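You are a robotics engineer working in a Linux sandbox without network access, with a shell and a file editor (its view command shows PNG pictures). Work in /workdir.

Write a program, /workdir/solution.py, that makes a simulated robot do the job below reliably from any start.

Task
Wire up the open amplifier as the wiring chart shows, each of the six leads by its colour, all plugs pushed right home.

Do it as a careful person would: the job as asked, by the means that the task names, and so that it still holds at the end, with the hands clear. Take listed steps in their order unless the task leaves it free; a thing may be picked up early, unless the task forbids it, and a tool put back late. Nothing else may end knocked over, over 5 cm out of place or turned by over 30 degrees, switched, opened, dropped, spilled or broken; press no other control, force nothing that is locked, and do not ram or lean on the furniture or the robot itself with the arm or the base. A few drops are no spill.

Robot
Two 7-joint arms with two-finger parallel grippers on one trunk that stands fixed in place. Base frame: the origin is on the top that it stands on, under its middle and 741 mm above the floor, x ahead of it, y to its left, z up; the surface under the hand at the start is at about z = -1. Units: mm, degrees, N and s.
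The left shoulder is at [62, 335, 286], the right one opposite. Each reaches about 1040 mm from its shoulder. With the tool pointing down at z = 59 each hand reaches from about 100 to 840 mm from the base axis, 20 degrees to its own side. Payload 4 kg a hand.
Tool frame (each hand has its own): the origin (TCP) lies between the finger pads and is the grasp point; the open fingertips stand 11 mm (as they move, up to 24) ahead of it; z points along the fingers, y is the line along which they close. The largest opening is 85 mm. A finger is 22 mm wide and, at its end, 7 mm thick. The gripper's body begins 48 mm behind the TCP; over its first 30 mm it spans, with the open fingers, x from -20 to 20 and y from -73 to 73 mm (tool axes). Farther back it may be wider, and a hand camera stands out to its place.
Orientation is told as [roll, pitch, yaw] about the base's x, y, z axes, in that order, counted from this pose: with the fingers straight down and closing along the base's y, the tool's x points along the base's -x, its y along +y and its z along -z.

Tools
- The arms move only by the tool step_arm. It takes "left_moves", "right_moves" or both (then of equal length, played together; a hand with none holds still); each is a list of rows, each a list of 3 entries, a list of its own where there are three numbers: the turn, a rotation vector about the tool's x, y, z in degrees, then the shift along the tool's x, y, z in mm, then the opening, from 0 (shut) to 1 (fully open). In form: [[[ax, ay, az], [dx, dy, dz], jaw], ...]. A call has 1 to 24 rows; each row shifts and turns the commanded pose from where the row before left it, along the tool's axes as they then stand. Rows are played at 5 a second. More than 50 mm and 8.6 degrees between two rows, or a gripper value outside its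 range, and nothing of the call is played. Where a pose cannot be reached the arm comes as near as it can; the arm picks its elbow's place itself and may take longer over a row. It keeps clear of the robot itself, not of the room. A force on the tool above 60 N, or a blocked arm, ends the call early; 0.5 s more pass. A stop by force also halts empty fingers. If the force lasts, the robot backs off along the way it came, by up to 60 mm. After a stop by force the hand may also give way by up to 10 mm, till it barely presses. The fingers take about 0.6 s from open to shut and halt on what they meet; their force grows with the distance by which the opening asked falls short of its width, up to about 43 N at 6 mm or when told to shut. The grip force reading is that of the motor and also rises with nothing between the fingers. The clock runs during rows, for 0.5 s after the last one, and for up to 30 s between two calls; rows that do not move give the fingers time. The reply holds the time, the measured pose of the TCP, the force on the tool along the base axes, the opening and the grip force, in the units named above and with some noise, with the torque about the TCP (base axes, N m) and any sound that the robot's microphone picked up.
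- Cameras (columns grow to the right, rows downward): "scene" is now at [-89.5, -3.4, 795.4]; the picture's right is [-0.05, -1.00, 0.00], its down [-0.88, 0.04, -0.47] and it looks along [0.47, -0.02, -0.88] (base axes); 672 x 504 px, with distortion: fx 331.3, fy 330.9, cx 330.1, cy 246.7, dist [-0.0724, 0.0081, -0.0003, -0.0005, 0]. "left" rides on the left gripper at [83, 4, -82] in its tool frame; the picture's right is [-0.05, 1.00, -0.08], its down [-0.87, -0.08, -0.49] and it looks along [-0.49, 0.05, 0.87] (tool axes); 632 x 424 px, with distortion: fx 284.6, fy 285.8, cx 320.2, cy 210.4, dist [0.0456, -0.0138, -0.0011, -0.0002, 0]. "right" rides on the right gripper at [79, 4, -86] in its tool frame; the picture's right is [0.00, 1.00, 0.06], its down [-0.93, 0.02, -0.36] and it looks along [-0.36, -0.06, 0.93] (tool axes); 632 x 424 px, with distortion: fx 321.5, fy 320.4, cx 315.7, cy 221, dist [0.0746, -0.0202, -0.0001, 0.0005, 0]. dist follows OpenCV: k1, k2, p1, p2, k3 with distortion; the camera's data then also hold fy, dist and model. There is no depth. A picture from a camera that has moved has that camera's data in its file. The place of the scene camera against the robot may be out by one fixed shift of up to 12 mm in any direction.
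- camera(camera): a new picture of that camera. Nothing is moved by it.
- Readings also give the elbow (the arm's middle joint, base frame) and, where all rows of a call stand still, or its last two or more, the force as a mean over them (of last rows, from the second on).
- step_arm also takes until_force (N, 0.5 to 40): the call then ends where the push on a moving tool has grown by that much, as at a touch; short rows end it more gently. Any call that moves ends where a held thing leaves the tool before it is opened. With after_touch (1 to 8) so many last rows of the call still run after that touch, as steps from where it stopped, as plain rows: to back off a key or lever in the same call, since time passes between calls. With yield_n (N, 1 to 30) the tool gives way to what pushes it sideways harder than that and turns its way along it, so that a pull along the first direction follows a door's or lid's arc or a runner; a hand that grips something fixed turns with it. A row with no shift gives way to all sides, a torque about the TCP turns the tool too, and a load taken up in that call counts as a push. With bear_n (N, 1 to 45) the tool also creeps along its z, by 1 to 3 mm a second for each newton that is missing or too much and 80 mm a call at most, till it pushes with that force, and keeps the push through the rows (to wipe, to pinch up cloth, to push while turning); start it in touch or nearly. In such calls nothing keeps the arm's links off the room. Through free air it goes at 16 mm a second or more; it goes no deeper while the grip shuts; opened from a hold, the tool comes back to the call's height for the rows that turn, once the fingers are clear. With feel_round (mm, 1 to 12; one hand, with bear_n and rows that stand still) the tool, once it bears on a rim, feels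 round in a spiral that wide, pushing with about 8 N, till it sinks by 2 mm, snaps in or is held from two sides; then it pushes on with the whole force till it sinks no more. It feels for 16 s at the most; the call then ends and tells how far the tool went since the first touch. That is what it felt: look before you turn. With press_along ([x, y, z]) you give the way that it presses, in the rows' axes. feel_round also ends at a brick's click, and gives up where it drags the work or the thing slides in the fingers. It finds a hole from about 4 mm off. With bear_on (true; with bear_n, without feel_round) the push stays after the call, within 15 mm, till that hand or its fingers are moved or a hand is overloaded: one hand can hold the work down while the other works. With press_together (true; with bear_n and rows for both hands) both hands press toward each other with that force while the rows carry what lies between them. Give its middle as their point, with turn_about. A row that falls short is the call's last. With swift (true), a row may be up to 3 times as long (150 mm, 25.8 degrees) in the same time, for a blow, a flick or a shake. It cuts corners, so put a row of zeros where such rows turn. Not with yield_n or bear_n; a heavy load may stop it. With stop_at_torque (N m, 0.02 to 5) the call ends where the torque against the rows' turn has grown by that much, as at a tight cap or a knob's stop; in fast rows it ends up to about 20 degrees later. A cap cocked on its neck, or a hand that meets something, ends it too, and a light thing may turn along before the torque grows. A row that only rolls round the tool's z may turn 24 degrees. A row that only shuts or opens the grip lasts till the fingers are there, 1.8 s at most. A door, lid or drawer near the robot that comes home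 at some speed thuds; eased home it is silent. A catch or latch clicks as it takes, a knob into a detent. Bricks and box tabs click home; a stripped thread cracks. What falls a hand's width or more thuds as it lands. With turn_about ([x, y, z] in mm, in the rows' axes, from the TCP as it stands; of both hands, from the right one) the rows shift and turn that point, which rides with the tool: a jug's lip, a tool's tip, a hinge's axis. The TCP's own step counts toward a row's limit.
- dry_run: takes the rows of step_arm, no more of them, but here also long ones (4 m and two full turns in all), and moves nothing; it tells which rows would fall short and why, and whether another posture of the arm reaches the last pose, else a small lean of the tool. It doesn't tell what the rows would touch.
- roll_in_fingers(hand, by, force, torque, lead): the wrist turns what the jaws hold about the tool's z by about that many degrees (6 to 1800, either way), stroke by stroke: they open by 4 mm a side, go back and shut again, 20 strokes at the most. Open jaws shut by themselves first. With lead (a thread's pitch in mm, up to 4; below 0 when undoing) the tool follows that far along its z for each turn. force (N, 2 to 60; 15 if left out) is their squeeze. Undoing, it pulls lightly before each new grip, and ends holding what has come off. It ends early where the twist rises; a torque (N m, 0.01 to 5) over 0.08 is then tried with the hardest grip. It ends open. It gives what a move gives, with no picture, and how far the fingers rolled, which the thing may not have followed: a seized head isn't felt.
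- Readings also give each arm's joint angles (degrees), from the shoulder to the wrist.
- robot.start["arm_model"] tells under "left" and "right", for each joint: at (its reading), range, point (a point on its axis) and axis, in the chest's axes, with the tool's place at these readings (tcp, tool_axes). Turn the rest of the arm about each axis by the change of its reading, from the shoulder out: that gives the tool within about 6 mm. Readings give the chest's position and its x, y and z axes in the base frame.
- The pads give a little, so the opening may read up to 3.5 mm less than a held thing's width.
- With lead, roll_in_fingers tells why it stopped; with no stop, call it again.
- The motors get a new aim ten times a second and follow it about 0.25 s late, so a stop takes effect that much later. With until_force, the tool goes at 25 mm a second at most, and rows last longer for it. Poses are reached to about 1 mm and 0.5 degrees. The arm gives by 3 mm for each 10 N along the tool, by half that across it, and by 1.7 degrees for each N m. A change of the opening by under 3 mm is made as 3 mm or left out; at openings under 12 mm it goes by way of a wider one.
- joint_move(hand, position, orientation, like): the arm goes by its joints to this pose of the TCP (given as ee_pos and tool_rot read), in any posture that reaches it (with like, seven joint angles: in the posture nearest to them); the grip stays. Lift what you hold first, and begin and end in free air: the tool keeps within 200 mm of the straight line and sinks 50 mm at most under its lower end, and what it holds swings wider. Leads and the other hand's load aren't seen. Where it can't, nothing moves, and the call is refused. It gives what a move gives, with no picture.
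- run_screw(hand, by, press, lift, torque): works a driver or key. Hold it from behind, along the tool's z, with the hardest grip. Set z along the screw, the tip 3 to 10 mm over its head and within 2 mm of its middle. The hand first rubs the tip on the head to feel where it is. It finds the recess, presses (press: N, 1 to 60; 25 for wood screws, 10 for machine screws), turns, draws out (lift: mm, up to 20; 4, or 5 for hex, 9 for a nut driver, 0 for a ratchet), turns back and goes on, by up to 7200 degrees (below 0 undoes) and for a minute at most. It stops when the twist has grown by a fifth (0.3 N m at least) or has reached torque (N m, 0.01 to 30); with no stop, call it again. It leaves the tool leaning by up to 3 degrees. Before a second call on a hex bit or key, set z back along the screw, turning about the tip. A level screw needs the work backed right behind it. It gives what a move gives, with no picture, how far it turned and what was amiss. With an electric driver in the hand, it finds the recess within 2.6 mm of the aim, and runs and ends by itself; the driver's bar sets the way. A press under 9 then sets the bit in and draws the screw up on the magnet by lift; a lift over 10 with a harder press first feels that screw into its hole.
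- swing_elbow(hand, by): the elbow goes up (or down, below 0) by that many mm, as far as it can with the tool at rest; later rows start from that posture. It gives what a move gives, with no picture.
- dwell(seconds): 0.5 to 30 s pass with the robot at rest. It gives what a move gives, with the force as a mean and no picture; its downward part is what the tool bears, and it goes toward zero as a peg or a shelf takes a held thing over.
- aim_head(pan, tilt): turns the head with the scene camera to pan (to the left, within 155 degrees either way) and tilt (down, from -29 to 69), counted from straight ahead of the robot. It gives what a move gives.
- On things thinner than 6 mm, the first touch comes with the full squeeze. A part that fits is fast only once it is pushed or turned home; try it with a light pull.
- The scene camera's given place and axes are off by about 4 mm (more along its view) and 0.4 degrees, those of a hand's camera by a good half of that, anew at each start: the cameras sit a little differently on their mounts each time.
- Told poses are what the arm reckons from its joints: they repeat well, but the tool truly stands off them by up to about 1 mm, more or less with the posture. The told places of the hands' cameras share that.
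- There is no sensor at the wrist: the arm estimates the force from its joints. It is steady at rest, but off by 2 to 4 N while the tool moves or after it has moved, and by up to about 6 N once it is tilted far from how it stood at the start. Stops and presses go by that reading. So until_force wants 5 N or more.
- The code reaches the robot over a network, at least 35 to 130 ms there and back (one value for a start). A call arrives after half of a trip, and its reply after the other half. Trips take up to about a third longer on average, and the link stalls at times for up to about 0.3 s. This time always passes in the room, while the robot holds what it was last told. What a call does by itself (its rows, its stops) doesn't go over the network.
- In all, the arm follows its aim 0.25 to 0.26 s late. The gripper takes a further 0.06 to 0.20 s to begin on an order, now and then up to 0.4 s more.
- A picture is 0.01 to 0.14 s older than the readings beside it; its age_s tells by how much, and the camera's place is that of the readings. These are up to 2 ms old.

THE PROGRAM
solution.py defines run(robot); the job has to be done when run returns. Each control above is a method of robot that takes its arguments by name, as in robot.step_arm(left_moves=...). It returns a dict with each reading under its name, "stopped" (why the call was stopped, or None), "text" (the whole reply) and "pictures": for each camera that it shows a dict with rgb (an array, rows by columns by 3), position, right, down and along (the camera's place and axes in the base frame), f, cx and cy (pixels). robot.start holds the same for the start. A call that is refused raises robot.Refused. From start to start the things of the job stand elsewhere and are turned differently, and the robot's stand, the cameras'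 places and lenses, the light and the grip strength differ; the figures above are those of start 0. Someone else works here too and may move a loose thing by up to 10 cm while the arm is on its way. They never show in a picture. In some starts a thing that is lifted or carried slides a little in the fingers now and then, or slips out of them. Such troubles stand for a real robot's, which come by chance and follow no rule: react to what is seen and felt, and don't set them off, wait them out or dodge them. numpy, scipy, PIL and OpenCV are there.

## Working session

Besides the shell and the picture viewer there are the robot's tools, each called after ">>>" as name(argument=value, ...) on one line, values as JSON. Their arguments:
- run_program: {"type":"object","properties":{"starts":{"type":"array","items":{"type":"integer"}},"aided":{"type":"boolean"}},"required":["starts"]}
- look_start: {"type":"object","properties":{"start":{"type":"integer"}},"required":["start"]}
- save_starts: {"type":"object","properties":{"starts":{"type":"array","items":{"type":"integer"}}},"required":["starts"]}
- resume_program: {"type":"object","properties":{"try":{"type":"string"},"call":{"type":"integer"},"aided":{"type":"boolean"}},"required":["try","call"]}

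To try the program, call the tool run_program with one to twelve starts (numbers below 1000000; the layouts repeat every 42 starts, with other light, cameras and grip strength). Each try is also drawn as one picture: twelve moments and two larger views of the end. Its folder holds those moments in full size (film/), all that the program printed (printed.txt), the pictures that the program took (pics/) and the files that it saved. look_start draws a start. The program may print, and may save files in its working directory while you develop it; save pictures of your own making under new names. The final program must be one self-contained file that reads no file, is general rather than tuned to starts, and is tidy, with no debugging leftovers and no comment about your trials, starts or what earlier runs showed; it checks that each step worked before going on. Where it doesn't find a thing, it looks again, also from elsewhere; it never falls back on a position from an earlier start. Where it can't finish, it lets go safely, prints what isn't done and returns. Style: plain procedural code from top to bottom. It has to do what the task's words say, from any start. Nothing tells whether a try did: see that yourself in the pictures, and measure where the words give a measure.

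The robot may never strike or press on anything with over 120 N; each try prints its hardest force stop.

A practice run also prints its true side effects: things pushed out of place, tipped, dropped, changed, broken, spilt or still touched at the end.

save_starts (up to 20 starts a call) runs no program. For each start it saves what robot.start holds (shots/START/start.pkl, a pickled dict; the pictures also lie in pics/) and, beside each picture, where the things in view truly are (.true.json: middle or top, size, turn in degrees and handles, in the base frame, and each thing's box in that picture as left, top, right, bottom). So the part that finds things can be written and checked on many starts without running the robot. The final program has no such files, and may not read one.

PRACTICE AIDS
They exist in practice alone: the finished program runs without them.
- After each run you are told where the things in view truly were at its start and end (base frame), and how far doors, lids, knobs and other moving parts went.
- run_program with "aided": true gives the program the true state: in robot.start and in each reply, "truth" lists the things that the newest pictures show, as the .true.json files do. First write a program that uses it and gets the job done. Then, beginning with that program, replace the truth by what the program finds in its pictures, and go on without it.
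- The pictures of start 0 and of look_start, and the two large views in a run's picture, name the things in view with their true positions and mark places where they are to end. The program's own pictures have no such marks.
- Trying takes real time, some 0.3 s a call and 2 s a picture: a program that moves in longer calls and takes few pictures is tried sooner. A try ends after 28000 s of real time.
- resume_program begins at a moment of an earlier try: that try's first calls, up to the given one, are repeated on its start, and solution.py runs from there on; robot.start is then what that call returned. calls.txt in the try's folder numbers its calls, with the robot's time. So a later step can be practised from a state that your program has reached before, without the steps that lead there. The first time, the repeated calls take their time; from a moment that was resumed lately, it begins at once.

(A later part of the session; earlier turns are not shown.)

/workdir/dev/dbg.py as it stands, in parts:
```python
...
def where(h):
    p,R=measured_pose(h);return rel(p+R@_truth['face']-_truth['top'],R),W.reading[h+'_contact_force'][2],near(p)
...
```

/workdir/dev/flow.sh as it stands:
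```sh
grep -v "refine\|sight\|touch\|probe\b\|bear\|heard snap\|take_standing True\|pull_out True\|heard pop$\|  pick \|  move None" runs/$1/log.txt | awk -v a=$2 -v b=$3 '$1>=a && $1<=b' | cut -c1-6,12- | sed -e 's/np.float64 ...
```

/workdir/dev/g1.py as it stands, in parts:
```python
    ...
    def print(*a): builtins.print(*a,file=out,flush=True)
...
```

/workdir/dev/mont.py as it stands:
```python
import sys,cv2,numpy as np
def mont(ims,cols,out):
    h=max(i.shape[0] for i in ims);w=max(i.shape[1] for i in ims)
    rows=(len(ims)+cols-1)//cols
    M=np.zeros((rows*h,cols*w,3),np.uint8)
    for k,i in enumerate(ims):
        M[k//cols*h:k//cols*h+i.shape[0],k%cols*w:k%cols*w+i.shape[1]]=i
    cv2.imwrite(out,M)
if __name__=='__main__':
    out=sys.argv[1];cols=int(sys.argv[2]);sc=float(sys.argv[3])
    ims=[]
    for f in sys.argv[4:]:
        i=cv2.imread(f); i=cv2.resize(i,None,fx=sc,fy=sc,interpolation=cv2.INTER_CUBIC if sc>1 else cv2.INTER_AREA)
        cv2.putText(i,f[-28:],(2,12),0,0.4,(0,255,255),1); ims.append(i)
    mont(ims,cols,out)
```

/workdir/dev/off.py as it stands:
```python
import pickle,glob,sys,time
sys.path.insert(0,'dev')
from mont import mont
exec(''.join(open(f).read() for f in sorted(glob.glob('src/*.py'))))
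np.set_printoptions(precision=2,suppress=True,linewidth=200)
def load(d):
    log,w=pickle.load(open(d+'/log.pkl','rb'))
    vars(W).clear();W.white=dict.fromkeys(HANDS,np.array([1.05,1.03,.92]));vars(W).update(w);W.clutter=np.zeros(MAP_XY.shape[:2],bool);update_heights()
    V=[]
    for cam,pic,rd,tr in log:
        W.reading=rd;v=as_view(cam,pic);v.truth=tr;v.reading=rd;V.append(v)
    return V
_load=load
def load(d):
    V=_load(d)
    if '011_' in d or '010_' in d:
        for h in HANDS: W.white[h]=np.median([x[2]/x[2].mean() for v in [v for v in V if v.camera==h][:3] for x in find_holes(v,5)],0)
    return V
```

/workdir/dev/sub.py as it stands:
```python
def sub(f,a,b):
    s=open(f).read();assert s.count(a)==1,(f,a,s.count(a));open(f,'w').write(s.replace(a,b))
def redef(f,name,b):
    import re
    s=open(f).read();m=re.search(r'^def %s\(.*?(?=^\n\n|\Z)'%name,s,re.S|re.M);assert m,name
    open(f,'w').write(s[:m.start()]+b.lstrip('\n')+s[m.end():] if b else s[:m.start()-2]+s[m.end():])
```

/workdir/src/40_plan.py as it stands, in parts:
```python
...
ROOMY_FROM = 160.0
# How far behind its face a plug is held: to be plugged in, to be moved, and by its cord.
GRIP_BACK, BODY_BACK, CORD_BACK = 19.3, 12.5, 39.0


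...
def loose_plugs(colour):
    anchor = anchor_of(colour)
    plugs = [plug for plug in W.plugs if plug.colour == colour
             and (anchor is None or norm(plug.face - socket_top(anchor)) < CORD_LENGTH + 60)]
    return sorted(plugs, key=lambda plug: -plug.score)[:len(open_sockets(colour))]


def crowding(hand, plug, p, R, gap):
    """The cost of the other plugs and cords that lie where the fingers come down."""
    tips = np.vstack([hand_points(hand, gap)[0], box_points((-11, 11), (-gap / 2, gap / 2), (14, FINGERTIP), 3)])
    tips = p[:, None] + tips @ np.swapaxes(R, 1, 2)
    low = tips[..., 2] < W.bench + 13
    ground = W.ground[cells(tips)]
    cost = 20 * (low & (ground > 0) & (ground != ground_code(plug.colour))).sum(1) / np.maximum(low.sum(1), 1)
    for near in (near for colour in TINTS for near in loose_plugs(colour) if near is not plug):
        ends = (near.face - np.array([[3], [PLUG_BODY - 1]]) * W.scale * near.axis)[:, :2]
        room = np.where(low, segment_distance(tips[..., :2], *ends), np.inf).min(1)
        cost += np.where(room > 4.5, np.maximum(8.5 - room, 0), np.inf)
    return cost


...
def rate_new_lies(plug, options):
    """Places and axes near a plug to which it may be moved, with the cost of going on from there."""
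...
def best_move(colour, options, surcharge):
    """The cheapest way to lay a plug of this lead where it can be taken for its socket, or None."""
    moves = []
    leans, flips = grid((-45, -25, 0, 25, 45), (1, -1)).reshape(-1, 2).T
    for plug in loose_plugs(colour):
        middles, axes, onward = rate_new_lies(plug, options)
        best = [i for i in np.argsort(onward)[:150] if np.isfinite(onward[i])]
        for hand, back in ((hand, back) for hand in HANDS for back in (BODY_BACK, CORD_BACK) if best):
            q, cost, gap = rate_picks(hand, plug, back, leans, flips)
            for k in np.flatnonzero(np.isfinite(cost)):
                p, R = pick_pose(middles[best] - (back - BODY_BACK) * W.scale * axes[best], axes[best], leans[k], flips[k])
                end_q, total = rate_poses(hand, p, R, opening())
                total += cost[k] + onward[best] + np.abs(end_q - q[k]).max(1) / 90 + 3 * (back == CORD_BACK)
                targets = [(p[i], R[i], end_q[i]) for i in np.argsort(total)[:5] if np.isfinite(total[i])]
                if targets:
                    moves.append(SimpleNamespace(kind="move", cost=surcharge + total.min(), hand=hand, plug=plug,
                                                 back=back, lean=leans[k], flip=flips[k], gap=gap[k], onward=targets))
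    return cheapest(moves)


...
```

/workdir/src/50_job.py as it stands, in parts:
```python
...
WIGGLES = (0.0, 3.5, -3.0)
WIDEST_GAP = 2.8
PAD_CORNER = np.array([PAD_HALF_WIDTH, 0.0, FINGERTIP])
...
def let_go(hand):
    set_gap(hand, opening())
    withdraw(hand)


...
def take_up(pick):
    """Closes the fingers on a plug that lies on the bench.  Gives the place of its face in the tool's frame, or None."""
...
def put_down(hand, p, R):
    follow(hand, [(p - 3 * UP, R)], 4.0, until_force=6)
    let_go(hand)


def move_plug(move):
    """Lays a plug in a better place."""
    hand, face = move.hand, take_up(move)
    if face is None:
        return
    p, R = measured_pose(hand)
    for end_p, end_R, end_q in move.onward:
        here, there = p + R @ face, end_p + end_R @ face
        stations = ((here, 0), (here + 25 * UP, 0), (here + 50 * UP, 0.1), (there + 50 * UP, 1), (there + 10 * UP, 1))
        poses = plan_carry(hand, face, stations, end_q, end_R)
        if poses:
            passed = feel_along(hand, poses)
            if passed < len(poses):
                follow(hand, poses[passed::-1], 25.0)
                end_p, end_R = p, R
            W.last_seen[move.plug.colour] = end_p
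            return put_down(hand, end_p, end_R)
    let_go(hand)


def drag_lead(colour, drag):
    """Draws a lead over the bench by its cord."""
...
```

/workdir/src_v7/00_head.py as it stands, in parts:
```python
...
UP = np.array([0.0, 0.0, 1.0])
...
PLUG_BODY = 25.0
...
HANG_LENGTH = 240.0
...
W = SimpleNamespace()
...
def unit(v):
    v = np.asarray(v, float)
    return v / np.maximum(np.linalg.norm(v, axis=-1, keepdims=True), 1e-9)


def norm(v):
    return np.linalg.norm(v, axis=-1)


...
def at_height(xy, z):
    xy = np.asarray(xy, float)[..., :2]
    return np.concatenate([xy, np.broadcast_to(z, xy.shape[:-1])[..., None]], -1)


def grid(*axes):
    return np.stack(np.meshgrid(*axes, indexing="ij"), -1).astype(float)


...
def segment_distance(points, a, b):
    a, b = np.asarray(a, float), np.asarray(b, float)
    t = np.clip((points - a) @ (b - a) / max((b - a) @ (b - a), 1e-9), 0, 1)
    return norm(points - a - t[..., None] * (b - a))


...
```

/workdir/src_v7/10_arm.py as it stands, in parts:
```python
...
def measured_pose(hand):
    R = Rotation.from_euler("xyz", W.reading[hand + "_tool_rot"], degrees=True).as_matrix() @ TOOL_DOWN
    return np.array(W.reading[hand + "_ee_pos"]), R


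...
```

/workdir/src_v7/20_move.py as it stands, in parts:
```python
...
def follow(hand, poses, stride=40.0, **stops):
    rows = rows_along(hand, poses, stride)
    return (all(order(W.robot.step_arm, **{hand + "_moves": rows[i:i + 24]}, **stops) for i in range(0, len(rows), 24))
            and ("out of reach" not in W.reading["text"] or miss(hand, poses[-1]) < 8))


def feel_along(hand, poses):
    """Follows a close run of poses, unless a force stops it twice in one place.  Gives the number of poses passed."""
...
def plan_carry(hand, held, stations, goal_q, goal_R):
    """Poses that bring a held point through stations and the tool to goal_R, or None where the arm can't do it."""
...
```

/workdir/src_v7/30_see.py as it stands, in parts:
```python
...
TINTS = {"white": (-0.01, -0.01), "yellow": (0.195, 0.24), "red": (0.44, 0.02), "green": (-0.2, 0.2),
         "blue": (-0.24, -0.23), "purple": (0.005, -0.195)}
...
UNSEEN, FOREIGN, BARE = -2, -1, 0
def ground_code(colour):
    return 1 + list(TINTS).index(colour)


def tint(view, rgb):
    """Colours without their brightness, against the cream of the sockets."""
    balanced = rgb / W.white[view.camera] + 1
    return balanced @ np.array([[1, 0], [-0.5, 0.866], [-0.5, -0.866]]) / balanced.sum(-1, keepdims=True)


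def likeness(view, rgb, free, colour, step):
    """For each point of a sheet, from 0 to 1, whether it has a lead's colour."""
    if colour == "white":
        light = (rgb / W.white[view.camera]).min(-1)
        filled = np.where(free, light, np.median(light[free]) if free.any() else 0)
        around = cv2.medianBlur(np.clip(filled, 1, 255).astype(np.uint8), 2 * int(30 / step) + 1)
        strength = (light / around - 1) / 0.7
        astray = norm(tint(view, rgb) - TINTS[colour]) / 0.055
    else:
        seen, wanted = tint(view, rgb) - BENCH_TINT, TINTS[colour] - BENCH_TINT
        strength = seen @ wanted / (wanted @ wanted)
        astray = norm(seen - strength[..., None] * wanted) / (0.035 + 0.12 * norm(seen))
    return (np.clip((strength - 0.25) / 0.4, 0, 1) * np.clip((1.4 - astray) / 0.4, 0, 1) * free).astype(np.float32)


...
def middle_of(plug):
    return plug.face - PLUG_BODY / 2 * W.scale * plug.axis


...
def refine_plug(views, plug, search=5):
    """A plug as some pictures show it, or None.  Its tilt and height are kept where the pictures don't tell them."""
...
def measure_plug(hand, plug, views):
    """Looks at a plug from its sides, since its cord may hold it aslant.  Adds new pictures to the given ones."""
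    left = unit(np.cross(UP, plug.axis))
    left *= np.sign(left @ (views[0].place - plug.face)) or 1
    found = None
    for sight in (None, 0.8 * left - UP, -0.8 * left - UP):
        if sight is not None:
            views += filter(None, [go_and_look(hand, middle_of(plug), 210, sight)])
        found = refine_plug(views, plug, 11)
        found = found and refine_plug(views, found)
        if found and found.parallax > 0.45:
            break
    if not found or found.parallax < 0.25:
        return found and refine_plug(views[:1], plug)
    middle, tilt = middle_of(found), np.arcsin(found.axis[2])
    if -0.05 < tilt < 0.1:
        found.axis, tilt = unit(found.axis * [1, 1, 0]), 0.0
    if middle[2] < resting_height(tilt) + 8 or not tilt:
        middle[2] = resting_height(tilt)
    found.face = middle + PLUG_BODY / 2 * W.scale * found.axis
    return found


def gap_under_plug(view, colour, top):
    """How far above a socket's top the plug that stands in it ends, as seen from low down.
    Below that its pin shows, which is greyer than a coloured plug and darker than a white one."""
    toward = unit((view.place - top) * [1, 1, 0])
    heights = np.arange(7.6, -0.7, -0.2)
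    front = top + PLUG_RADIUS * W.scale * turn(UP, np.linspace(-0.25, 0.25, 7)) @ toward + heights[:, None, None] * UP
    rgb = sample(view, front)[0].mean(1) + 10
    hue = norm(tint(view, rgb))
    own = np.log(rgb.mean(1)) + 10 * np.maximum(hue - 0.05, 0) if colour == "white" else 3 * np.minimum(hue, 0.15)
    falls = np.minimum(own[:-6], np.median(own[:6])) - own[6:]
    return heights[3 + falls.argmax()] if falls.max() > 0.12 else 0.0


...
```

View /tmp/m.png

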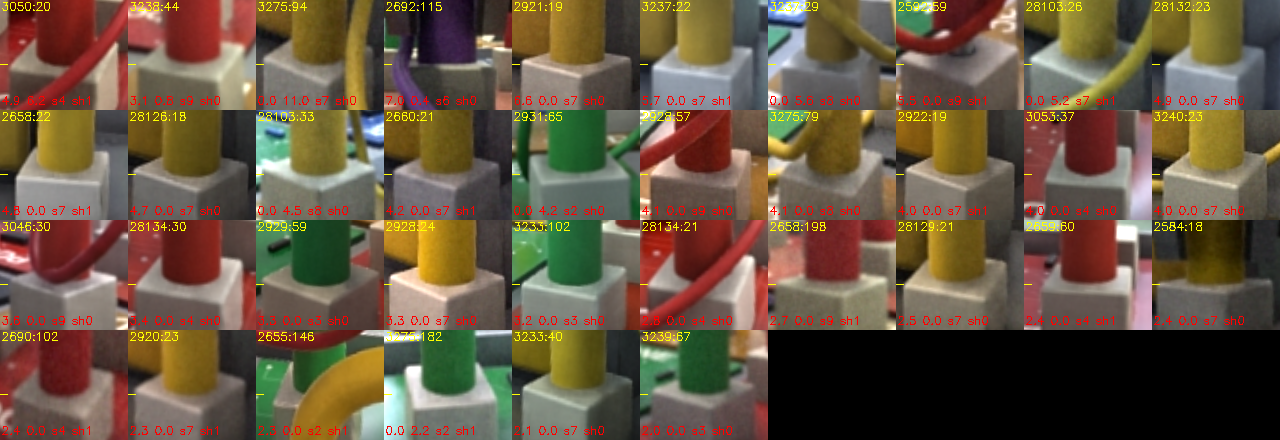

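```bash
cd /workdir; grep -B12 -A3 "GAP #107" runs/028_start134/log.txt | cut -c1-260; python - <<'E'
exec(open('dev/off.py').read())
V=load('runs/028_start134')
for i in range(106,len(V)):
    t=[(x['centre'],x.get('tilt')) for x in V[i].truth or [] if x['name']=='blue plug']
    if i%4==0 or i==len(V)-1: print(i,t)
E
grep -B9 -A2 "GAP #106" runs/028_start132/log.txt | cut -c1-260
```

```text
 1411 2568     refine #104 (array([ 0.9, -0.7]), 0)
 1417 2572   take_up [10.4  0.  31.2] back 19.3 gap 13.9 32.5 tip z 9.03 ([191.0, 237.0, 8.0], 70) call 737
 1417 2572   route sock 10 side -80 way False [  51.   58.   -0.   88. -101.   39.  -42.] 0.8 rank 0/7
 1436 2613     sight #105 [ 1.9  0.6 -0.8] [6, 10, 11]
 1437 2617     sight #106 [ 1.7  0.7 -0.9] [10, 11]
 1441 2625     touch 16 [-0.6  5.9  9.4] 8.5 ([344.0, 355.0, 67.0], 1)
 1444 2631     probe [-0.5  0.6  8.1] 5.6 ([349.0, 355.0, 66.0], 1)
 1451 2642     probe [1.9 0.1 7.7] 3.9 ([350.0, 353.0, 65.0], 2)
 1457 2652   heard snap
 1457 2652     bear 21.0 True [ 1.1  0.9 -0.4] 13.3 ([349.0, 354.0, 57.0], 1) | -0.5,8.1,6,1 -0.5,8.1,8,1 -0.6,8.0,9,1 -0.5,8.0,11,1 -0.5,8.0,12,1 1.9,7.6,3,2 1.9,7.7,4,2 1.4,6.6,5,1 0.9,4.6,5,1 0.8,4.3,7,1 0.9,3.9,8,1 1.0,3.1,9,1 1.1,1.6,10,1 1.1,-0.4,11,1!
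 1467 2669     touch 14 [-11.1   2.2  31.9] 8.6 ([349.0, 355.0, 58.0], 4)
 1473 2682     finish True True | 1.2,-0.5,4,1 1.1,-0.5,2,1 -11.0,31.6,26,4 -11.5,31.5,29,5 -11.7,31.4,30,5 -9.9,31.9,17,3 -9.7,35.4,9,3 -8.9,37.3,3,4 -10.0,37.5,3,4
 1473 2682     GAP #107 1.2 ([348.0, 355.0, 58.0], 4) 14.1
 1473 2682   PUSH 10 True right probes 2 shoulder 0 lean 35.0 tip 9.03 err (array([ 0.2, -1. ,  8. ]), 1, 4) call 786
 1486 2700   pick ('left', '[322. 682.   5.] h-112 t0 s1.76', 'lean 40 gap 22 cost 12.4 onward 9.2 sock 0')
 1503 2713   pick ('left', '[322. 681.   5.] h-111 t0 s1.72', 'lean 40 gap 22 cost 12.3 onward 9.2 sock 0')
108 [([255.0, 342.0, 57.0], 1), ([348.0, 353.0, 58.0], 3)]
112 [([255.0, 342.0, 57.0], 1), ([348.0, 353.0, 58.0], 3)]
116 [([255.0, 342.0, 57.0], 0), ([349.0, 353.0, 58.0], 1)]
120 [([255.0, 342.0, 57.0], 0), ([349.0, 353.0, 58.0], 1)]
124 [([255.0, 342.0, 57.0], 0), ([349.0, 353.0, 58.0], 1)]
128 [([255.0, 342.0, 57.0], 0), ([349.0, 353.0, 58.0], 1)]
132 [([255.0, 342.0, 57.0], 0), ([349.0, 353.0, 58.0], 1)]
136 [([255.0, 342.0, 57.0], 0), ([349.0, 353.0, 58.0], 1)]
140 [([255.0, 342.0, 57.0], 0), ([349.0, 353.0, 58.0], 1)]
144 [([255.0, 342.0, 57.0], 0), ([349.0, 353.0, 58.0], 1)]
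148 [([255.0, 342.0, 57.0], 0), ([349.0, 353.0, 58.0], 1)]
152 [([255.0, 342.0, 57.0], 0), ([349.0, 353.0, 58.0], 1)]
156 [([255.0, 342.0, 57.0], 0), ([349.0, 353.0, 58.0], 1)]
158 [([255.0, 342.0, 57.0], 0), ([349.0, 353.0, 58.0], 1)]
 1481 2684     sight #104 [-1.9 -0.3 -0. ] [11, 6]
 1482 2687     sight #105 [-1.8  0.1 -0.2] [11, 6]
 1487 2699     touch 16 [0.2 4.2 8.1] 5.6 None
 1490 2707     probe [-0.2  0.1  6.9] 6.3 None
 1494 2718     probe [ 2.6 -0.6  7. ] 4.8 None
 1499 2732   heard snap
 1500 2732     bear 21.0 True [ 1.4  0.  -0.8] 14.6 None | 7.3,-5.9,0,None 0.0,6.7,10,None -0.1,6.7,13,None 1.9,6.3,7,None 1.3,5.5,8,None 1.4,4.8,10,None 1.3,3.8,14,None 1.4,3.4,16,None 1.4,3.2,19,None 1.4,-0.8,14,None!
 1508 2756     touch 14 [-9.6  1.1 26.3] 2.0 None
 1514 2772     finish True True | 1.4,-0.8,0,None -9.4,24.1,7,None -9.4,24.0,11,None -9.6,23.9,16,None -9.5,23.7,21,None -9.6,23.5,26,None -9.6,23.4,30,None -9.6,23.2,3,None
 1514 2773     GAP #106 1.2 None None
 1514 2773   PUSH 6 True right probes 2 shoulder 0 lean 35.0 tip 2.31 err None call 818
 1524 2784 INSPECT #107 set() [-1.5  0.3]
```

```bash
cd /workdir; python - <<'E'
exec(open('dev/sub.py').read())
sub('src/30_see.py','''    Below that its pin shows, which is greyer than a coloured plug and darker than a white one."""''','''    Below that its pin or a pinched cord shows, which lacks a coloured plug's tint and is darker than a white one."""''')
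sub('src/30_see.py','''    hue = norm(tint(view, rgb))
    own = np.log(rgb.mean(1)) + 10 * np.maximum(hue - 0.05, 0) if colour == "white" else 3 * np.minimum(hue, 0.15)
''','''    if colour == "white":
        own = np.log(rgb.mean(1)) + 10 * np.maximum(norm(tint(view, rgb)) - 0.05, 0)
    else:
        own = 3 * np.minimum(tint(view, rgb) @ unit(TINTS[colour]), 0.15)
''')
sub('src/50_job.py','WIDEST_GAP = 2.8','WIDEST_GAP = 1.3')
E
python dev/brief.py runs/032_start32 runs/032_start33 runs/032_start75 runs/032_start36
```

```text
32: |Y122 move 7p3 8 |W405 move 0 1 |R674 move drag drag drag move tx drag drag move tx drag drag drag move tx drag drag |G1326 2p3 3s |B1551 10 5 |P1779 11 6 |R1967 move tx move tx drag drag move tx None move tx drag drag drag drag drag drag move tx drag drag move tx drag drag END2738
33: |Y115 8 pull 8 pull 8 7 |W560 0 noroute move 1p2 |R890 move 4 9 |G1157 move 2 move 3 |B1526 5 move 10 |P1811 6 11 END2064
75: |Y116 8 pull 8 pull 8 pull 8 pull 8 pull 8 pull 8 pull 8 pull 8 pull 8p2 7 |W1329 0 move 1 |R1586 move 4 9 |G1884 move drag drag drag drag drag drag drag move drag drag move tx 2s tx |B2690 5s 10s |P2953 6 11 |G3204 3s END3312
36: |Y114 8 7 |W324 0 pull 0 noroute 1 |R678 4 move 9 |G928 2 3s |B1154 5 10 |P1384 move drag drag move move 6 slip 11 END1850
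```

```bash
cd /workdir; sh dev/flow.sh 032_start32 660 1130 230
```

```text
 674 move ('left','[ 170 -206 -1] h72 t0 s1.80','back 12 lean 0 flip -1 cost 15.4',([ 249 ,-319.4,17.1]))
 674 find red move #48 ['[ 128 -218 -1] h90 t0 s1.80','[ 170 -206 -1] h72 t0 s1.80'] []
 691 take_up [-12.2 -0 18.8] tip 1.34 None call 333
 727 move ('right','[ 265 -324 5] h-168 t-39 s1.43','back 39 lean 0 flip -1 cost 22.2',([ 426.2,-350.9,17.1]))
 727 DRAG ('right',([ 328 ,-300.8,-5.7]),([ -55.6,-171.2,0 ]),(18.82897895971056))
 727 find red drag #52 ['[ 262 -335 0] h-135 t-6 s1.54','[ 265 -324 5] h-168 t-39 s1.43'] []
 763 closed 0 1.7 [0.8 0.5 2.4]
 777 dragged [] call 362
 809 DRAG ('right',([ 266.1,-476.1,-5.7]),([ 18.8,179 ,0 ]),(20.41579607547431))
 809 find red drag #60 ['[ 217 -433 3] h154 t-19 s1.45','[ 230 -431 5] h115 t-34 s1.24'] []
 829 closed 21.19 21.6 [0.2 0.1 2.7]
 836 dragged [] call 390
 855 DRAG ('right',([ 283.2,-486.8,-5.7]),([ 18.8,179 ,0 ]),(18.98578061766591))
 855 find red drag #62 ['[ 218 -431 2] h148 t13 s1.65','[ 235 -427 -0] h108 t2 s1.58'] []
 873 closed 0 1.7 [-0 0.2 0.3]
 887 dragged [] call 407
 899 move ('right','[ 228 -306 -1] h153 t0 s1.59','back 39 lean 45 flip -1 cost 19.5',([ 386.4,-366.9,18 ]))
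 899 find red move #64 ['[ 217 -322 0] h-163 t5 s1.67','[ 228 -306 -1] h153 t0 s1.59'] []
 916 take_up FAILED tip 59.18 None call 415
 931 move ('left','[ 227 -306 -0] h153 t3 s1.62','back 39 lean 0 flip 1 cost 21.4',([ 166.8,-200.4,17.1]))
 931 DRAG ('right',([ 278.9,-315.1,-5.7]),([ -13.6,-129.3,0 ]),(18.175104254181775))
 931 find red drag #67 ['[ 217 -322 2] h-163 t15 s1.66','[ 227 -306 -0] h153 t3 s1.62'] []
 950 closed 0 2.9 [ 0.1 -0.6 0.5]
 962 dragged [] call 432
 976 DRAG ('right',([ 272.7,-436.1,-5.7]),([-13.6,129.3,0 ]),(19.646384806826326))
 976 find red drag #69 ['[ 208 -425 1] h173 t8 s1.60','[ 220 -419 2] h141 t15 s1.45'] []
 998 closed 0 2.4 [ 1.1 -0.3 0.4]
 1010 dragged [] call 451
 1025 move ('right','[ 205 -306 -1] h161 t0 s1.56','back 39 lean 45 flip -1 cost 19.9',([ 412.4,-343.4,18 ]))
 1025 find red move #71 ['[ 194 -320 -1] h-158 t0 s1.61','[ 205 -306 -1] h161 t0 s1.56'] []
 1041 take_up FAILED tip 58.76 None call 460
 1053 move ('left','[ 204 -306 -1] h160 t0 s1.53','back 39 lean 0 flip 1 cost 22.6',([ 166.7,-185.3,17.1]))
 1053 DRAG ('right',([ 288 ,-300.8,-5.7]),([ -13.6,-129.3,0 ]),(18.70916647913939))
 1053 find red drag #74 ['[ 194 -321 0] h-161 t-6 s1.65','[ 204 -306 -1] h160 t0 s1.53'] []
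 1076 closed 0 2.4 [ 0.3 -0.4 0.6]
 1088 dragged [] call 477
 1105 DRAG ('right',([ 245.4,-404.6,-5.7]),([ 40.2,123.6,0 ]),(19.652680786508938))
 1105 find red drag #76 ['[ 196 -375 0] h155 t5 s1.58','[ 209 -369 -0] h114 t3 s1.51'] []
 1130 closed 0 2.4 [0.5 0.3 0.2]
```

```bash
cd /workdir; cat dev/pics.py; python dev/pics.py 032_start32 0.66 47 49 50 61 63 65
```

```text
import sys,pickle,cv2,numpy as np
sys.path.insert(0,'dev')
from mont import mont
log,w=pickle.load(open('runs/'+sys.argv[1]+'/log.pkl','rb'));sc=float(sys.argv[2]);ims=[]
for n in sys.argv[3:]:
    i=cv2.resize(np.asarray(log[int(n)][1]['rgb'],np.uint8)[...,::-1],None,fx=sc,fy=sc,interpolation=cv2.INTER_AREA);cv2.putText(i,n,(2,14),0,0.5,(0,255,255),1);ims.append(i)
mont(ims,min(len(ims),int(2.01/sc)),'/tmp/m.png')
```

View /tmp/m.png

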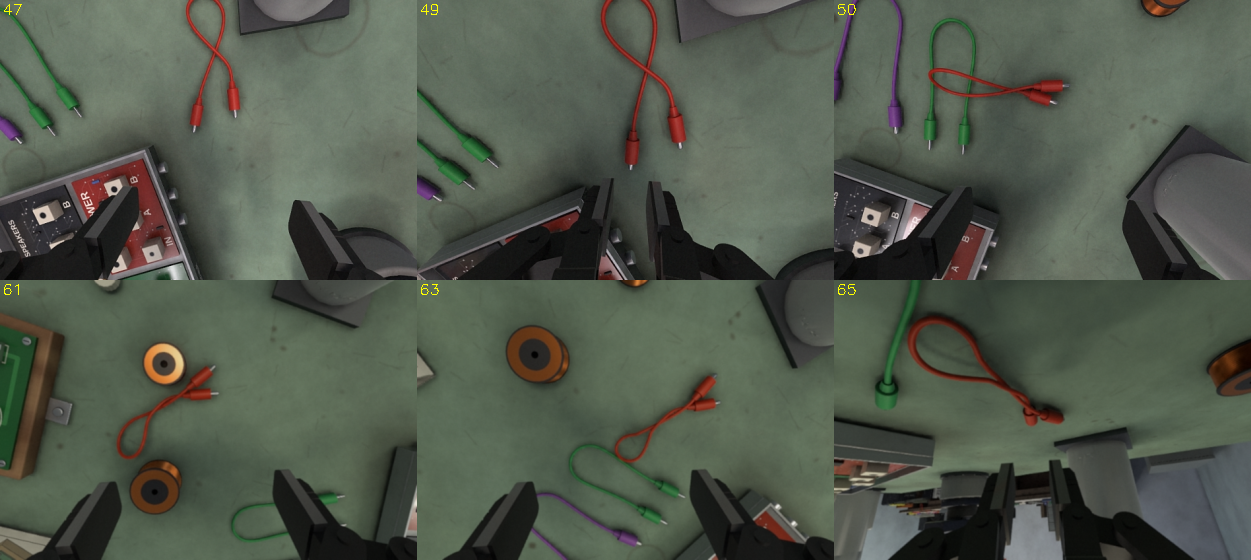

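```bash
cd /workdir; sh dev/flow.sh 032_start75 1870 2690 170 | grep -v "dragged\|closed"; echo; sh dev/flow.sh 032_start36 1370 1650 170 | grep -v "dragged\|closed"
```

```text
 1884 move ('left','[277 35 -2] h67 t0 s1.44','back 39 lean 25 flip 1 cost 27.6',([458 ,-23.1,18.1]))
 1884 find green move #135 ['[291 44 -0] h48 t10 s1.58','[277 35 -2] h67 t0 s1.44'] []
 1910 take_up [29.4 -0 39 ] tip 2.97 None call 1015
 1941 move ('left','[477 3 -1] h72 t4 s1.56','back 39 lean 45 flip 1 cost 29.1',([313.4,9.8,16.6]))
 1941 DRAG ('left',([257.7,-29.5,-7.1]),([ 40.2,-123.6,0 ]),(25.643012781130015))
 1941 find green drag #139 ['[494 1 0] h31 t11 s1.64','[477 3 -1] h72 t4 s1.56'] []
 1992 move ('left','[477 4 -2] h72 t3 s1.57','back 39 lean 45 flip 1 cost 29.5',([313.3,10.2,16.6]))
 1992 DRAG ('left',([220.2,-28 ,-7.1]),([ 120.4,-133.8,0 ]),(24.385437023554257))
 1992 find green drag #142 ['[494 1 -0] h33 t11 s1.64','[477 4 -2] h72 t3 s1.57'] []
 2037 move ('right','[477 4 -2] h72 t0 s1.55','back 39 lean 0 flip -1 cost 28.7',([310.2,40 ,15.7]))
 2037 DRAG ('right',([236.4,-12.5,-7.1]),([ 153.9,-170.9,0 ]),(23.264224902342136))
 2037 find green drag #145 ['[494 1 -0] h32 t11 s1.63','[477 4 -2] h72 t0 s1.55'] []
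 2090 move ('left','[477 3 -1] h73 t6 s1.53','back 39 lean 45 flip 1 cost 30.3',([312.7,9.9,16.6]))
 2090 DRAG ('right',([405 ,-83.5,-7.1]),([-13.6,129.3,0 ]),(22.396038530559654))
 2090 find green drag #147 ['[494 1 0] h32 t13 s1.64','[477 3 -1] h73 t6 s1.53'] []
 2131 DRAG None
 2161 DRAG ('left',([386.7,63.5,-7.1]),([-210.1,-93.5,0 ]),(27.958054866450848))
 2182 DRAG ('left',([421.9,33.8,-7.1]),([ 145.6,-105.8,0 ]),(27.205994528417477))
 2182 find green drag #156 ['[484 28 -2] h-39 t0 s1.62'] []
 2228 no view left [594 10 -2.3]
 2240 DRAG ('left',([545.1,-36.3,-7.1]),([-145.6,-105.8,0 ]),(26.473195262552313))
 2240 find green drag #161 ['[594 8 -2] h84 t0 s1.79','[625 -5 -1] h17 t4 s1.69'] []
 2296 DRAG ('left',([ 393.3,-136.2,-7.1]),([-105.2,-76.4,0 ]),(26.095422780185338))
 2296 find green drag #164 ['[467 -90 -1] h65 t4 s1.61','[ 474 -104 -2] h18 t0 s1.58'] []
 2345 move ('left','[ 366 -174 -2] h19 t0 s1.56','back 39 lean -25 flip -1 cost 27.3',([316.6,36.4,18.1]))
 2345 find green move #167 ['[ 359 -160 -2] h66 t0 s1.60','[ 366 -174 -2] h19 t0 s1.56'] []
 2366 take_up [-39.9 0 5.5] tip 2.17 None call 1200
 2396 move ('left','[312 62 -2] h101 t0 s1.79','back 12 lean 25 flip -1 cost 27',([481.4,-4 ,18.1]))
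 2396 DRAG ('left',([307.8,6.4,-7.1]),([ 13.6,-129.3,0 ]),(24.30455890304862))
 2396 find green drag #170 ['[312 62 -2] h101 t0 s1.79','[335 51 -2] h38 t0 s1.74'] []
 2432 move ('left','[313 62 -2] h100 t0 s1.79','back 12 lean 25 flip -1 cost 24.6',([481.7,-3.6,18.1]))
 2432 DRAG ('left',([305.4,-9.9,-7.1]),([ 40.2,-123.6,0 ]),(23.161978408131674))
 2432 find green drag #173 ['[313 62 -2] h100 t0 s1.79','[336 50 -1] h33 t5 s1.79'] []
 2470 move ('right','[333 -64 -2] h121 t0 s1.69','back 39 lean 0 flip 1 cost 24.4',([227.2,-3.8,15.7]))
 2470 find green move #175 ['[349 -51 1] h72 t15 s1.72','[333 -64 -2] h121 t0 s1.69'] []
 2505 take_up FAILED tip 92.9 None call 1257
 2515 move ('left','[359 -55 -1] h59 t4 s1.80','back 12 lean 45 flip 1 cost 23.2',([483.3,0.2,16.6]))
 2515 find green pick #178 ['[359 -55 -1] h59 t4 s1.80','[333 -62 -2] h122 t0 s1.71'] []
 2541 take_up [ 6 -0 34.5] tip 3.61 None call 1273
 2541 route sock 2 side -10 way (-144,235) [ 13 48 -0 109 -2 69 -1] 15.3 rank 0/12
 2613 finish False True | -12.7,25,23,None -13,25,31,None -12.9,24.9,0,None
 2613 GAP #182 -0 None None
 2613 PUSH 2 True left probes 1 shoulder 1 lean 45 tip 3.61 call 1310
 2640 find green pick #186 ['[127 181 -2] h-179 t0 s1.80'] []
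 2667 take_up FAILED tip 111.05 None call 1338
 2690 find blue pick #190 ['[396 464 -2] h-114 t0 s1.80','[335 516 -2] h-125 t0 s1.79'] []

 1384 move ('left','[486 -81 1] h40 t0 s1.80','back 39 lean 45 flip 1 cost 16.3',([ 587.7,-109.8,19.7]))
 1384 find purple move #101 ['[479 -59 1] h62 t0 s1.80','[486 -81 1] h40 t0 s1.80'] []
 1410 take_up [19.5 -0 45.4] tip -0.03 None call 789
 1449 move ('left','[622 -99 1] h14 t3 s1.59','back 39 lean 45 flip 1 cost 22.5',([432 ,-92.6,19.7]))
 1449 DRAG ('left',([ 568.1,-121.1,-3.9]),([-176.1,-37.4,0 ]),(17.82469683736277))
 1449 find purple drag #106 ['[618 -78 1] h55 t0 s1.71','[622 -99 1] h14 t3 s1.59'] []
 1494 move ('left','[ 622 -102 2] h7 t4 s1.76','back 12 lean 45 flip 1 cost 21.1',([451.9,-81.5,19.7]))
 1494 DRAG ('right',([ 560 ,-106 ,-3.9]),([-118.8,52.9,0 ]),(16.22329387525967))
 1494 find purple drag #110 ['[610 -76 1] h71 t0 s1.80','[ 622 -102 2] h7 t4 s1.76'] []
 1543 move ('left','[507 -63 1] h-1 t0 s1.61','back 39 lean 45 flip 1 cost 17.9',([ 461.4,-176.2,19.7]))
 1543 find purple move #112 ['[508 -42 1] h45 t0 s1.66','[507 -63 1] h-1 t0 s1.61'] []
 1573 take_up [19.5 -0 45.2] tip -0.13 None call 862
 1607 move ('left','[ 505 -173 1] h13 t0 s1.69','back 12 lean 45 flip 1 cost 16.1',([362.3,-3.2,19.7]))
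 1607 find purple move #116 ['[ 505 -173 1] h13 t0 s1.69','[508 -42 1] h45 t0 s1.66'] []
 1628 take_up [ 2.4 0 28 ] tip -0.09 None call 885
```

```bash
cd /workdir; python dev/pics.py 032_start75 0.66 133 137 146 162 169 174; cp /tmp/m.png /tmp/m1.png;  python dev/pics.py 032_start36 0.66 100 104 111 114; cp /tmp/m.png /tmp/m2.png
```

```text
(no output)
```

View /tmp/m1.png

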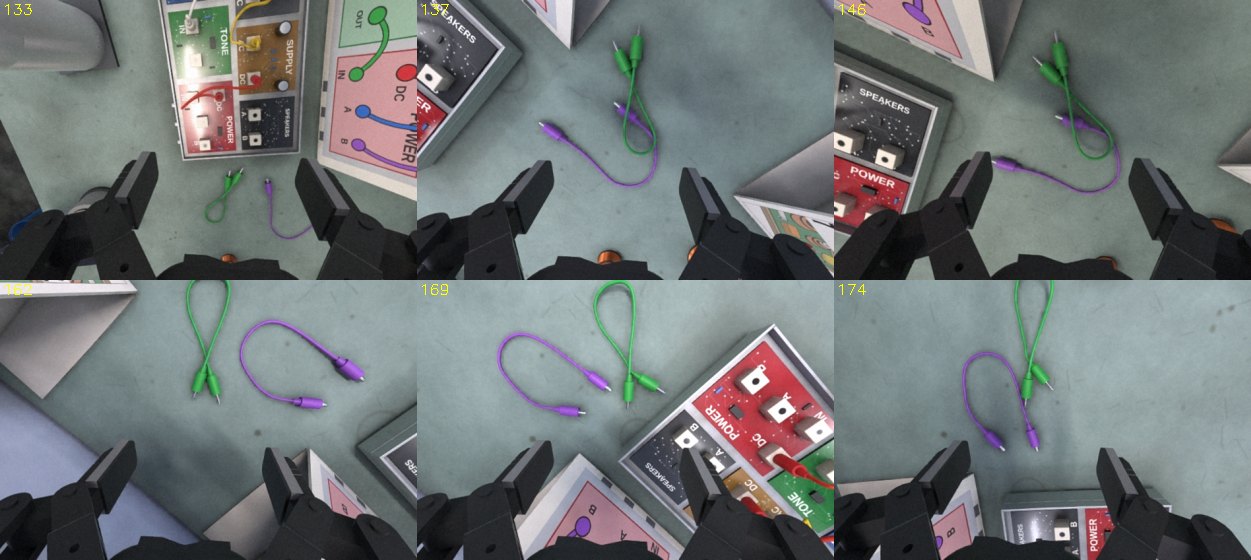

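View /tmp/m2.png

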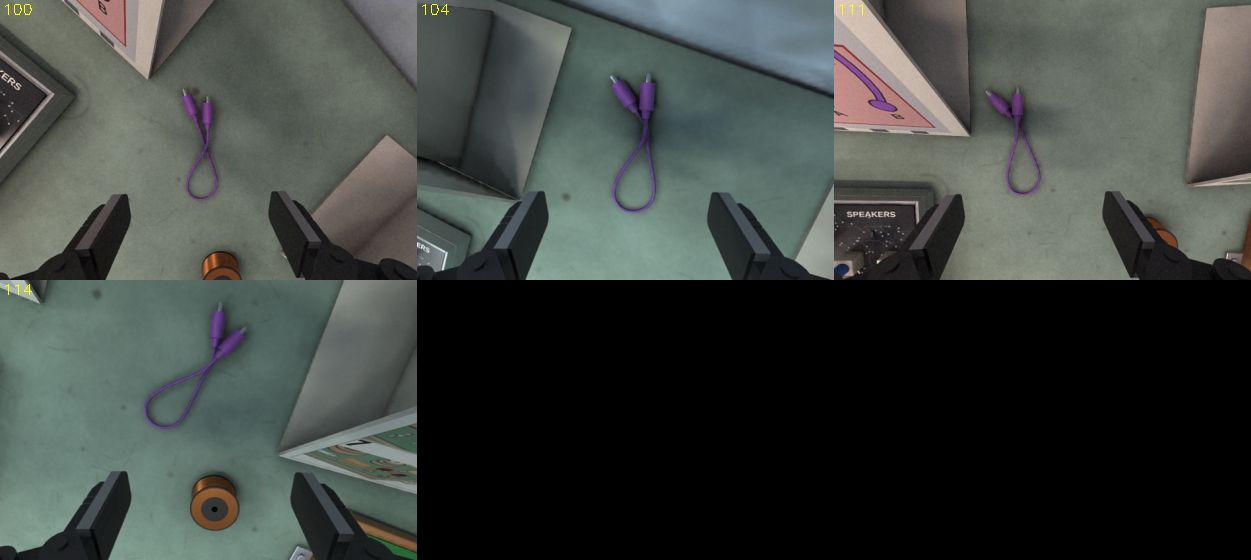

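```bash
cd /workdir; python - <<'E'
exec(open('dev/sub.py').read())
sub('src/40_plan.py','''# How far behind its face a plug is held: to be plugged in, to be moved, and by its cord.
GRIP_BACK, BODY_BACK, CORD_BACK = 19.3, 12.5, 39.0
''','''# How far behind its face a plug is held: to be plugged in, and to be moved by its body, its nose or its cord.
GRIP_BACK, BODY_BACK, NOSE_BACK, CORD_BACK = 19.3, 12.5, 1.0, 39.0
''')
sub('src/40_plan.py','''        ends = (near.face - np.array([[3], [PLUG_BODY - 1]]) * W.scale * near.axis)[:, :2]
        room = np.where(low, segment_distance(tips[..., :2], *ends), np.inf).min(1)
''','''        ends = near.face - np.array([[3], [PLUG_BODY - 1]]) * W.scale * near.axis
        room = segment_distance(at_height(tips, np.maximum(tips[..., 2] - 2, ends[:, 2].mean())), *ends).min(1)
''')
sub('src/40_plan.py','''def crowding(''','''def mate_within(plug, distance):
    """Whether the lead's other plug lies that close by, as it does where the cord is twisted."""
    return any(near is not plug and norm(middle_of(near) - middle_of(plug)) < distance
               for near in loose_plugs(plug.colour))


def crowding(''')
sub('src/40_plan.py','''    leans, flips = grid((-45, -25, 0, 25, 45), (1, -1)).reshape(-1, 2).T
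    for plug in loose_plugs(colour):
        middles, axes, onward = rate_new_lies(plug, options)
        best = [i for i in np.argsort(onward)[:150] if np.isfinite(onward[i])]
        for hand, back in ((hand, back) for hand in HANDS for back in (BODY_BACK, CORD_BACK) if best):
''','''    leans, flips = grid((-20, 0, 25, 45), (1, -1)).reshape(-1, 2).T
    leans = leans * flips
    for plug in loose_plugs(colour):
        middles, axes, onward = rate_new_lies(plug, options)
        best = [i for i in np.argsort(onward)[:150] if np.isfinite(onward[i])]
        grips = {BODY_BACK: 0.0, NOSE_BACK: 1.5, CORD_BACK: 8.0 if mate_within(plug, 30) else 3.0}
        for hand, back in ((hand, back) for hand in HANDS for back in grips if best):
''')
sub('src/40_plan.py','''np.abs(end_q - q[k]).max(1) / 90 + 3 * (back == CORD_BACK)''','''np.abs(end_q - q[k]).max(1) / 90 + grips[back]''')
sub('src/30_see.py','''    """Looks at a plug from its sides, since its cord may hold it aslant.  Adds new pictures to the given ones."""
''','''    """Looks at a plug from its sides, since its cord may hold it aslant.  Adds new pictures to the given ones.
    One that lies against its mate can only be told from it from above."""
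    if mate_within(plug, 22):
        return refine_plug(views[:1], plug)
''')
redef('src/50_job.py','move_plug','''def move_plug(move):
    """Lays a plug in a better place.  A twisted lead is first lifted until it hangs, so that the twist falls out."""
    hand, colour, face = move.hand, move.plug.colour, take_up(move)
    if face is None:
        return
    p, R = measured_pose(hand)
    lifts = [((HANG_LENGTH, 0.5), (0.85 * HANG_LENGTH, 0.8))] * mate_within(move.plug, 30) + [((50, 0.1),)]
    for lift, (end_p, end_R, end_q) in ((lift, target) for lift in lifts for target in move.onward):
        here, there = p + R @ face, end_p + end_R @ face
        stations = [(here + rise * W.scale * UP, share) for rise, share in ((0, 0), (25, 0)) + lift]
        poses = plan_carry(hand, face, stations + [(there + 50 * UP, 1), (there + 10 * UP, 1)], end_q, end_R)
        if poses:
            passed = feel_along(hand, poses)
            if passed < len(poses):
                follow(hand, poses[passed::-1], 25.0)
                end_p, end_R = p, R
            W.ground[W.ground == ground_code(colour)] = BARE
            W.last_seen[colour] = end_p
            return put_down(hand, end_p, end_R)
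    let_go(hand)
''')
E
sh dev/flow.sh 032_start75 100 1330 170 | grep -v "dragged\|closed\|finish\|GAP\|PUSH"
```

```text
 116 find yellow pick #15 ['[137 469 -2] h-65 t0 s1.80','[105 493 -2] h-18 t0 s1.70'] []
 140 take_up [ 5.6 -0 34.1] tip 2.03 None call 43
 140 route sock 8 side -50 way (168,176) [28 51 0 98 16 74 11] 16.6 rank 0/12
 224 PULL ('left',8,(55),(32.39198043484017))
 224 find yellow pull #22 ['[180 352 4] h-156 t40 s1.78'] []
 241 route sock 8 side -19 way (108,235) [ 14 46 -0 101 4 68 4] 17.3 rank 0/20
 335 PULL ('left',8,(55),(32.68885242010818))
 335 find yellow pull #29 ['[308 456 2] h139 t24 s1.80'] []
 351 route sock 8 side -19 way (-156,235) [ 14 46 -0 101 4 68 4] 17.5 rank 0/20
 445 PULL ('left',8,(50),(34.7017785527463))
 445 find yellow pull #37 ['[187 241 3] h-105 t30 s1.80'] []
 465 route sock 8 side 80 way (-84,235) [-28 41 0 124 -41 50 -15] 19.7 rank 0/15
 545 no view left [356.1 112.8 -2.3]
 545 no view right [356.1 112.8 -2.3]
 545 no view left [356.1 112.8 -2.3]
 545 no view right [356.1 112.8 -2.3]
 558 PULL ('left',8,(50),(34.80764718103781))
 558 find yellow pull #45 [] []
 579 route sock 8 side -50 way (168,176) [ 27 47 -0 102 15 69 12] 19.6 rank 0/10
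 666 PULL ('left',8,(45),(35.06339582291724))
 666 find yellow pull #52 ['[179 276 3] h124 t29 s1.80'] []
 680 route sock 8 side -69 way (72,235) [ 37 48 0 106 25 68 15] 20.1 rank 0/8
 767 PULL ('left',8,(55),(35.51995776548698))
 767 find yellow pull #59 ['[366 448 2] h28 t24 s1.80'] []
 783 route sock 8 side -10 way (-120,205) [ 10 46 0 100 0 69 0] 20.4 rank 0/11
 862 no view left [253.3 134.7 -2.3]
 862 no view right [253.3 134.7 -2.3]
 862 no view left [253.3 134.7 -2.3]
 862 no view right [253.3 134.7 -2.3]
 885 PULL ('left',8,(55),(36.24262201866706))
 885 find yellow pull #67 [] []
 904 route sock 8 side -10 way (-156,235) [ 10 46 0 100 0 69 0] 20.9 rank 0/11
 996 PULL ('right',8,(50),(36.73132010459816))
 996 find yellow pull #75 ['[177 211 3] h-128 t33 s1.80'] []
 1020 route sock 8 side -69 way (108,176) [ 49 53 -0 87 -65 38 -66] 20.8 rank 0/13
 1119 PULL ('right',8,(45),(37.920860870357856))
 1119 find yellow pull #83 ['[298 433 4] h122 t36 s1.64'] []
 1135 route sock 8 side -80 way (168,176) [ 50 51 -0 97 -91 33 -48] 22.9 rank 0/9
 1231 find yellow pick #90 ['[181 364 3] h129 t28 s1.80'] []
 1242 take_up [ 4.3 0 33.3] tip 9.13 None call 624
 1242 route sock 7 side -149 way False [81 56 0 79 63 34 79] 6.4 rank 0/1
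 1329 find white pick #98 ['[284 498 -2] h-70 t0 s1.75','[326 561 -2] h-43 t0 s1.71'] []
```

```bash
cd /workdir; cat dev/t21.py | head -30; cat dev/off.py; head -3 runs/032_start75/log.txt | cut -c1-300; python dev/pics.py 032_start75 0.66 20 21 22 28 36 58
```

```text
exec(open('dev/off.py').read())
import re
def hd(a): return int(round(np.degrees(np.arctan2(a[1],a[0]))))
def state(d,upto,skip=()):
    V=load(d)
    m=re.search(r'study True \[ *([-\d.]+) +([-\d.]+) *\] ([-\d.]+)',open(d+'/log.txt').read());W.amp_middle=np.array([float(m[1]),float(m[2])]);W.amp_yaw=np.radians(float(m[3]))
    W.seated={};W.plugs=[];W.ground[:]=UNSEEN;W.tried_sides=[];W.tried_landings=[];W.tried_grips=[];update_heights()
    for i in upto: survey(V[i])
    update_heights();return V
def show(s): return s and (s.kind,s.hand,round(s.cost,1),getattr(s,'lean',None),middle_of(s.plug) if hasattr(s,'plug') else (s.point,s.pull))
if __name__=='__main__':
    V=state('runs/021_start42',[4,5,6,10,11,12])
    print({t['name'] for v in V for t in v.truth})
    print([(middle_of(p),p.score) for p in loose_plugs('red')])
    o=deliveries('red')
    for plug in loose_plugs('red'):
        m,a,on=rate_new_lies(plug,o);print(len(m),np.sort(on)[:5],W.heights[0][cells(np.linspace(middle_of(plug),middle_of(plug)+[100,0,0],11))])
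    for c in TINTS:
        t=time.time();print(c,len(cord_stretches(c)[0]),show(best_drag(c,0)),round(time.time()-t))
    print(show(best_move('red',o)))
import pickle,glob,sys,time
sys.path.insert(0,'dev')
from mont import mont
exec(''.join(open(f).read() for f in sorted(glob.glob('src/*.py'))))
np.set_printoptions(precision=2,suppress=True,linewidth=200)
def load(d):
    log,w=pickle.load(open(d+'/log.pkl','rb'))
    vars(W).clear();W.white=dict.fromkeys(HANDS,np.array([1.05,1.03,.92]));vars(W).update(w);W.clutter=np.zeros(MAP_XY.shape[:2],bool);update_heights()
    V=[]
    for cam,pic,rd,tr in log:
        W.reading=rd;v=as_view(cam,pic);v.truth=tr;v.reading=rd;V.append(v)
    return V
_load=load
def load(d):
    V=_load(d)
    if '011_' in d or '010_' in d:
        for h in HANDS: W.white[h]=np.median([x[2]/x[2].mean() for v in [v for v in V if v.camera==h][:3] for x in find_holes(v,5)],0)
    return V
   71   60   no view left [108.  339.2  20.8]
   78   74 study True [309.5 259. ] -3.26 -8.62 0.980 [array([-0.4,  0.8,  0.6]), array([ 1.7,  0.2, -0.4])] {'white': 2, 'yellow': 2, 'red': 2, 'green': 3, 'blue': 2, 'purple': 2}
   78  405 order ['yellow', 'white', 'red', 'green', 'blue', 'purple']
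```

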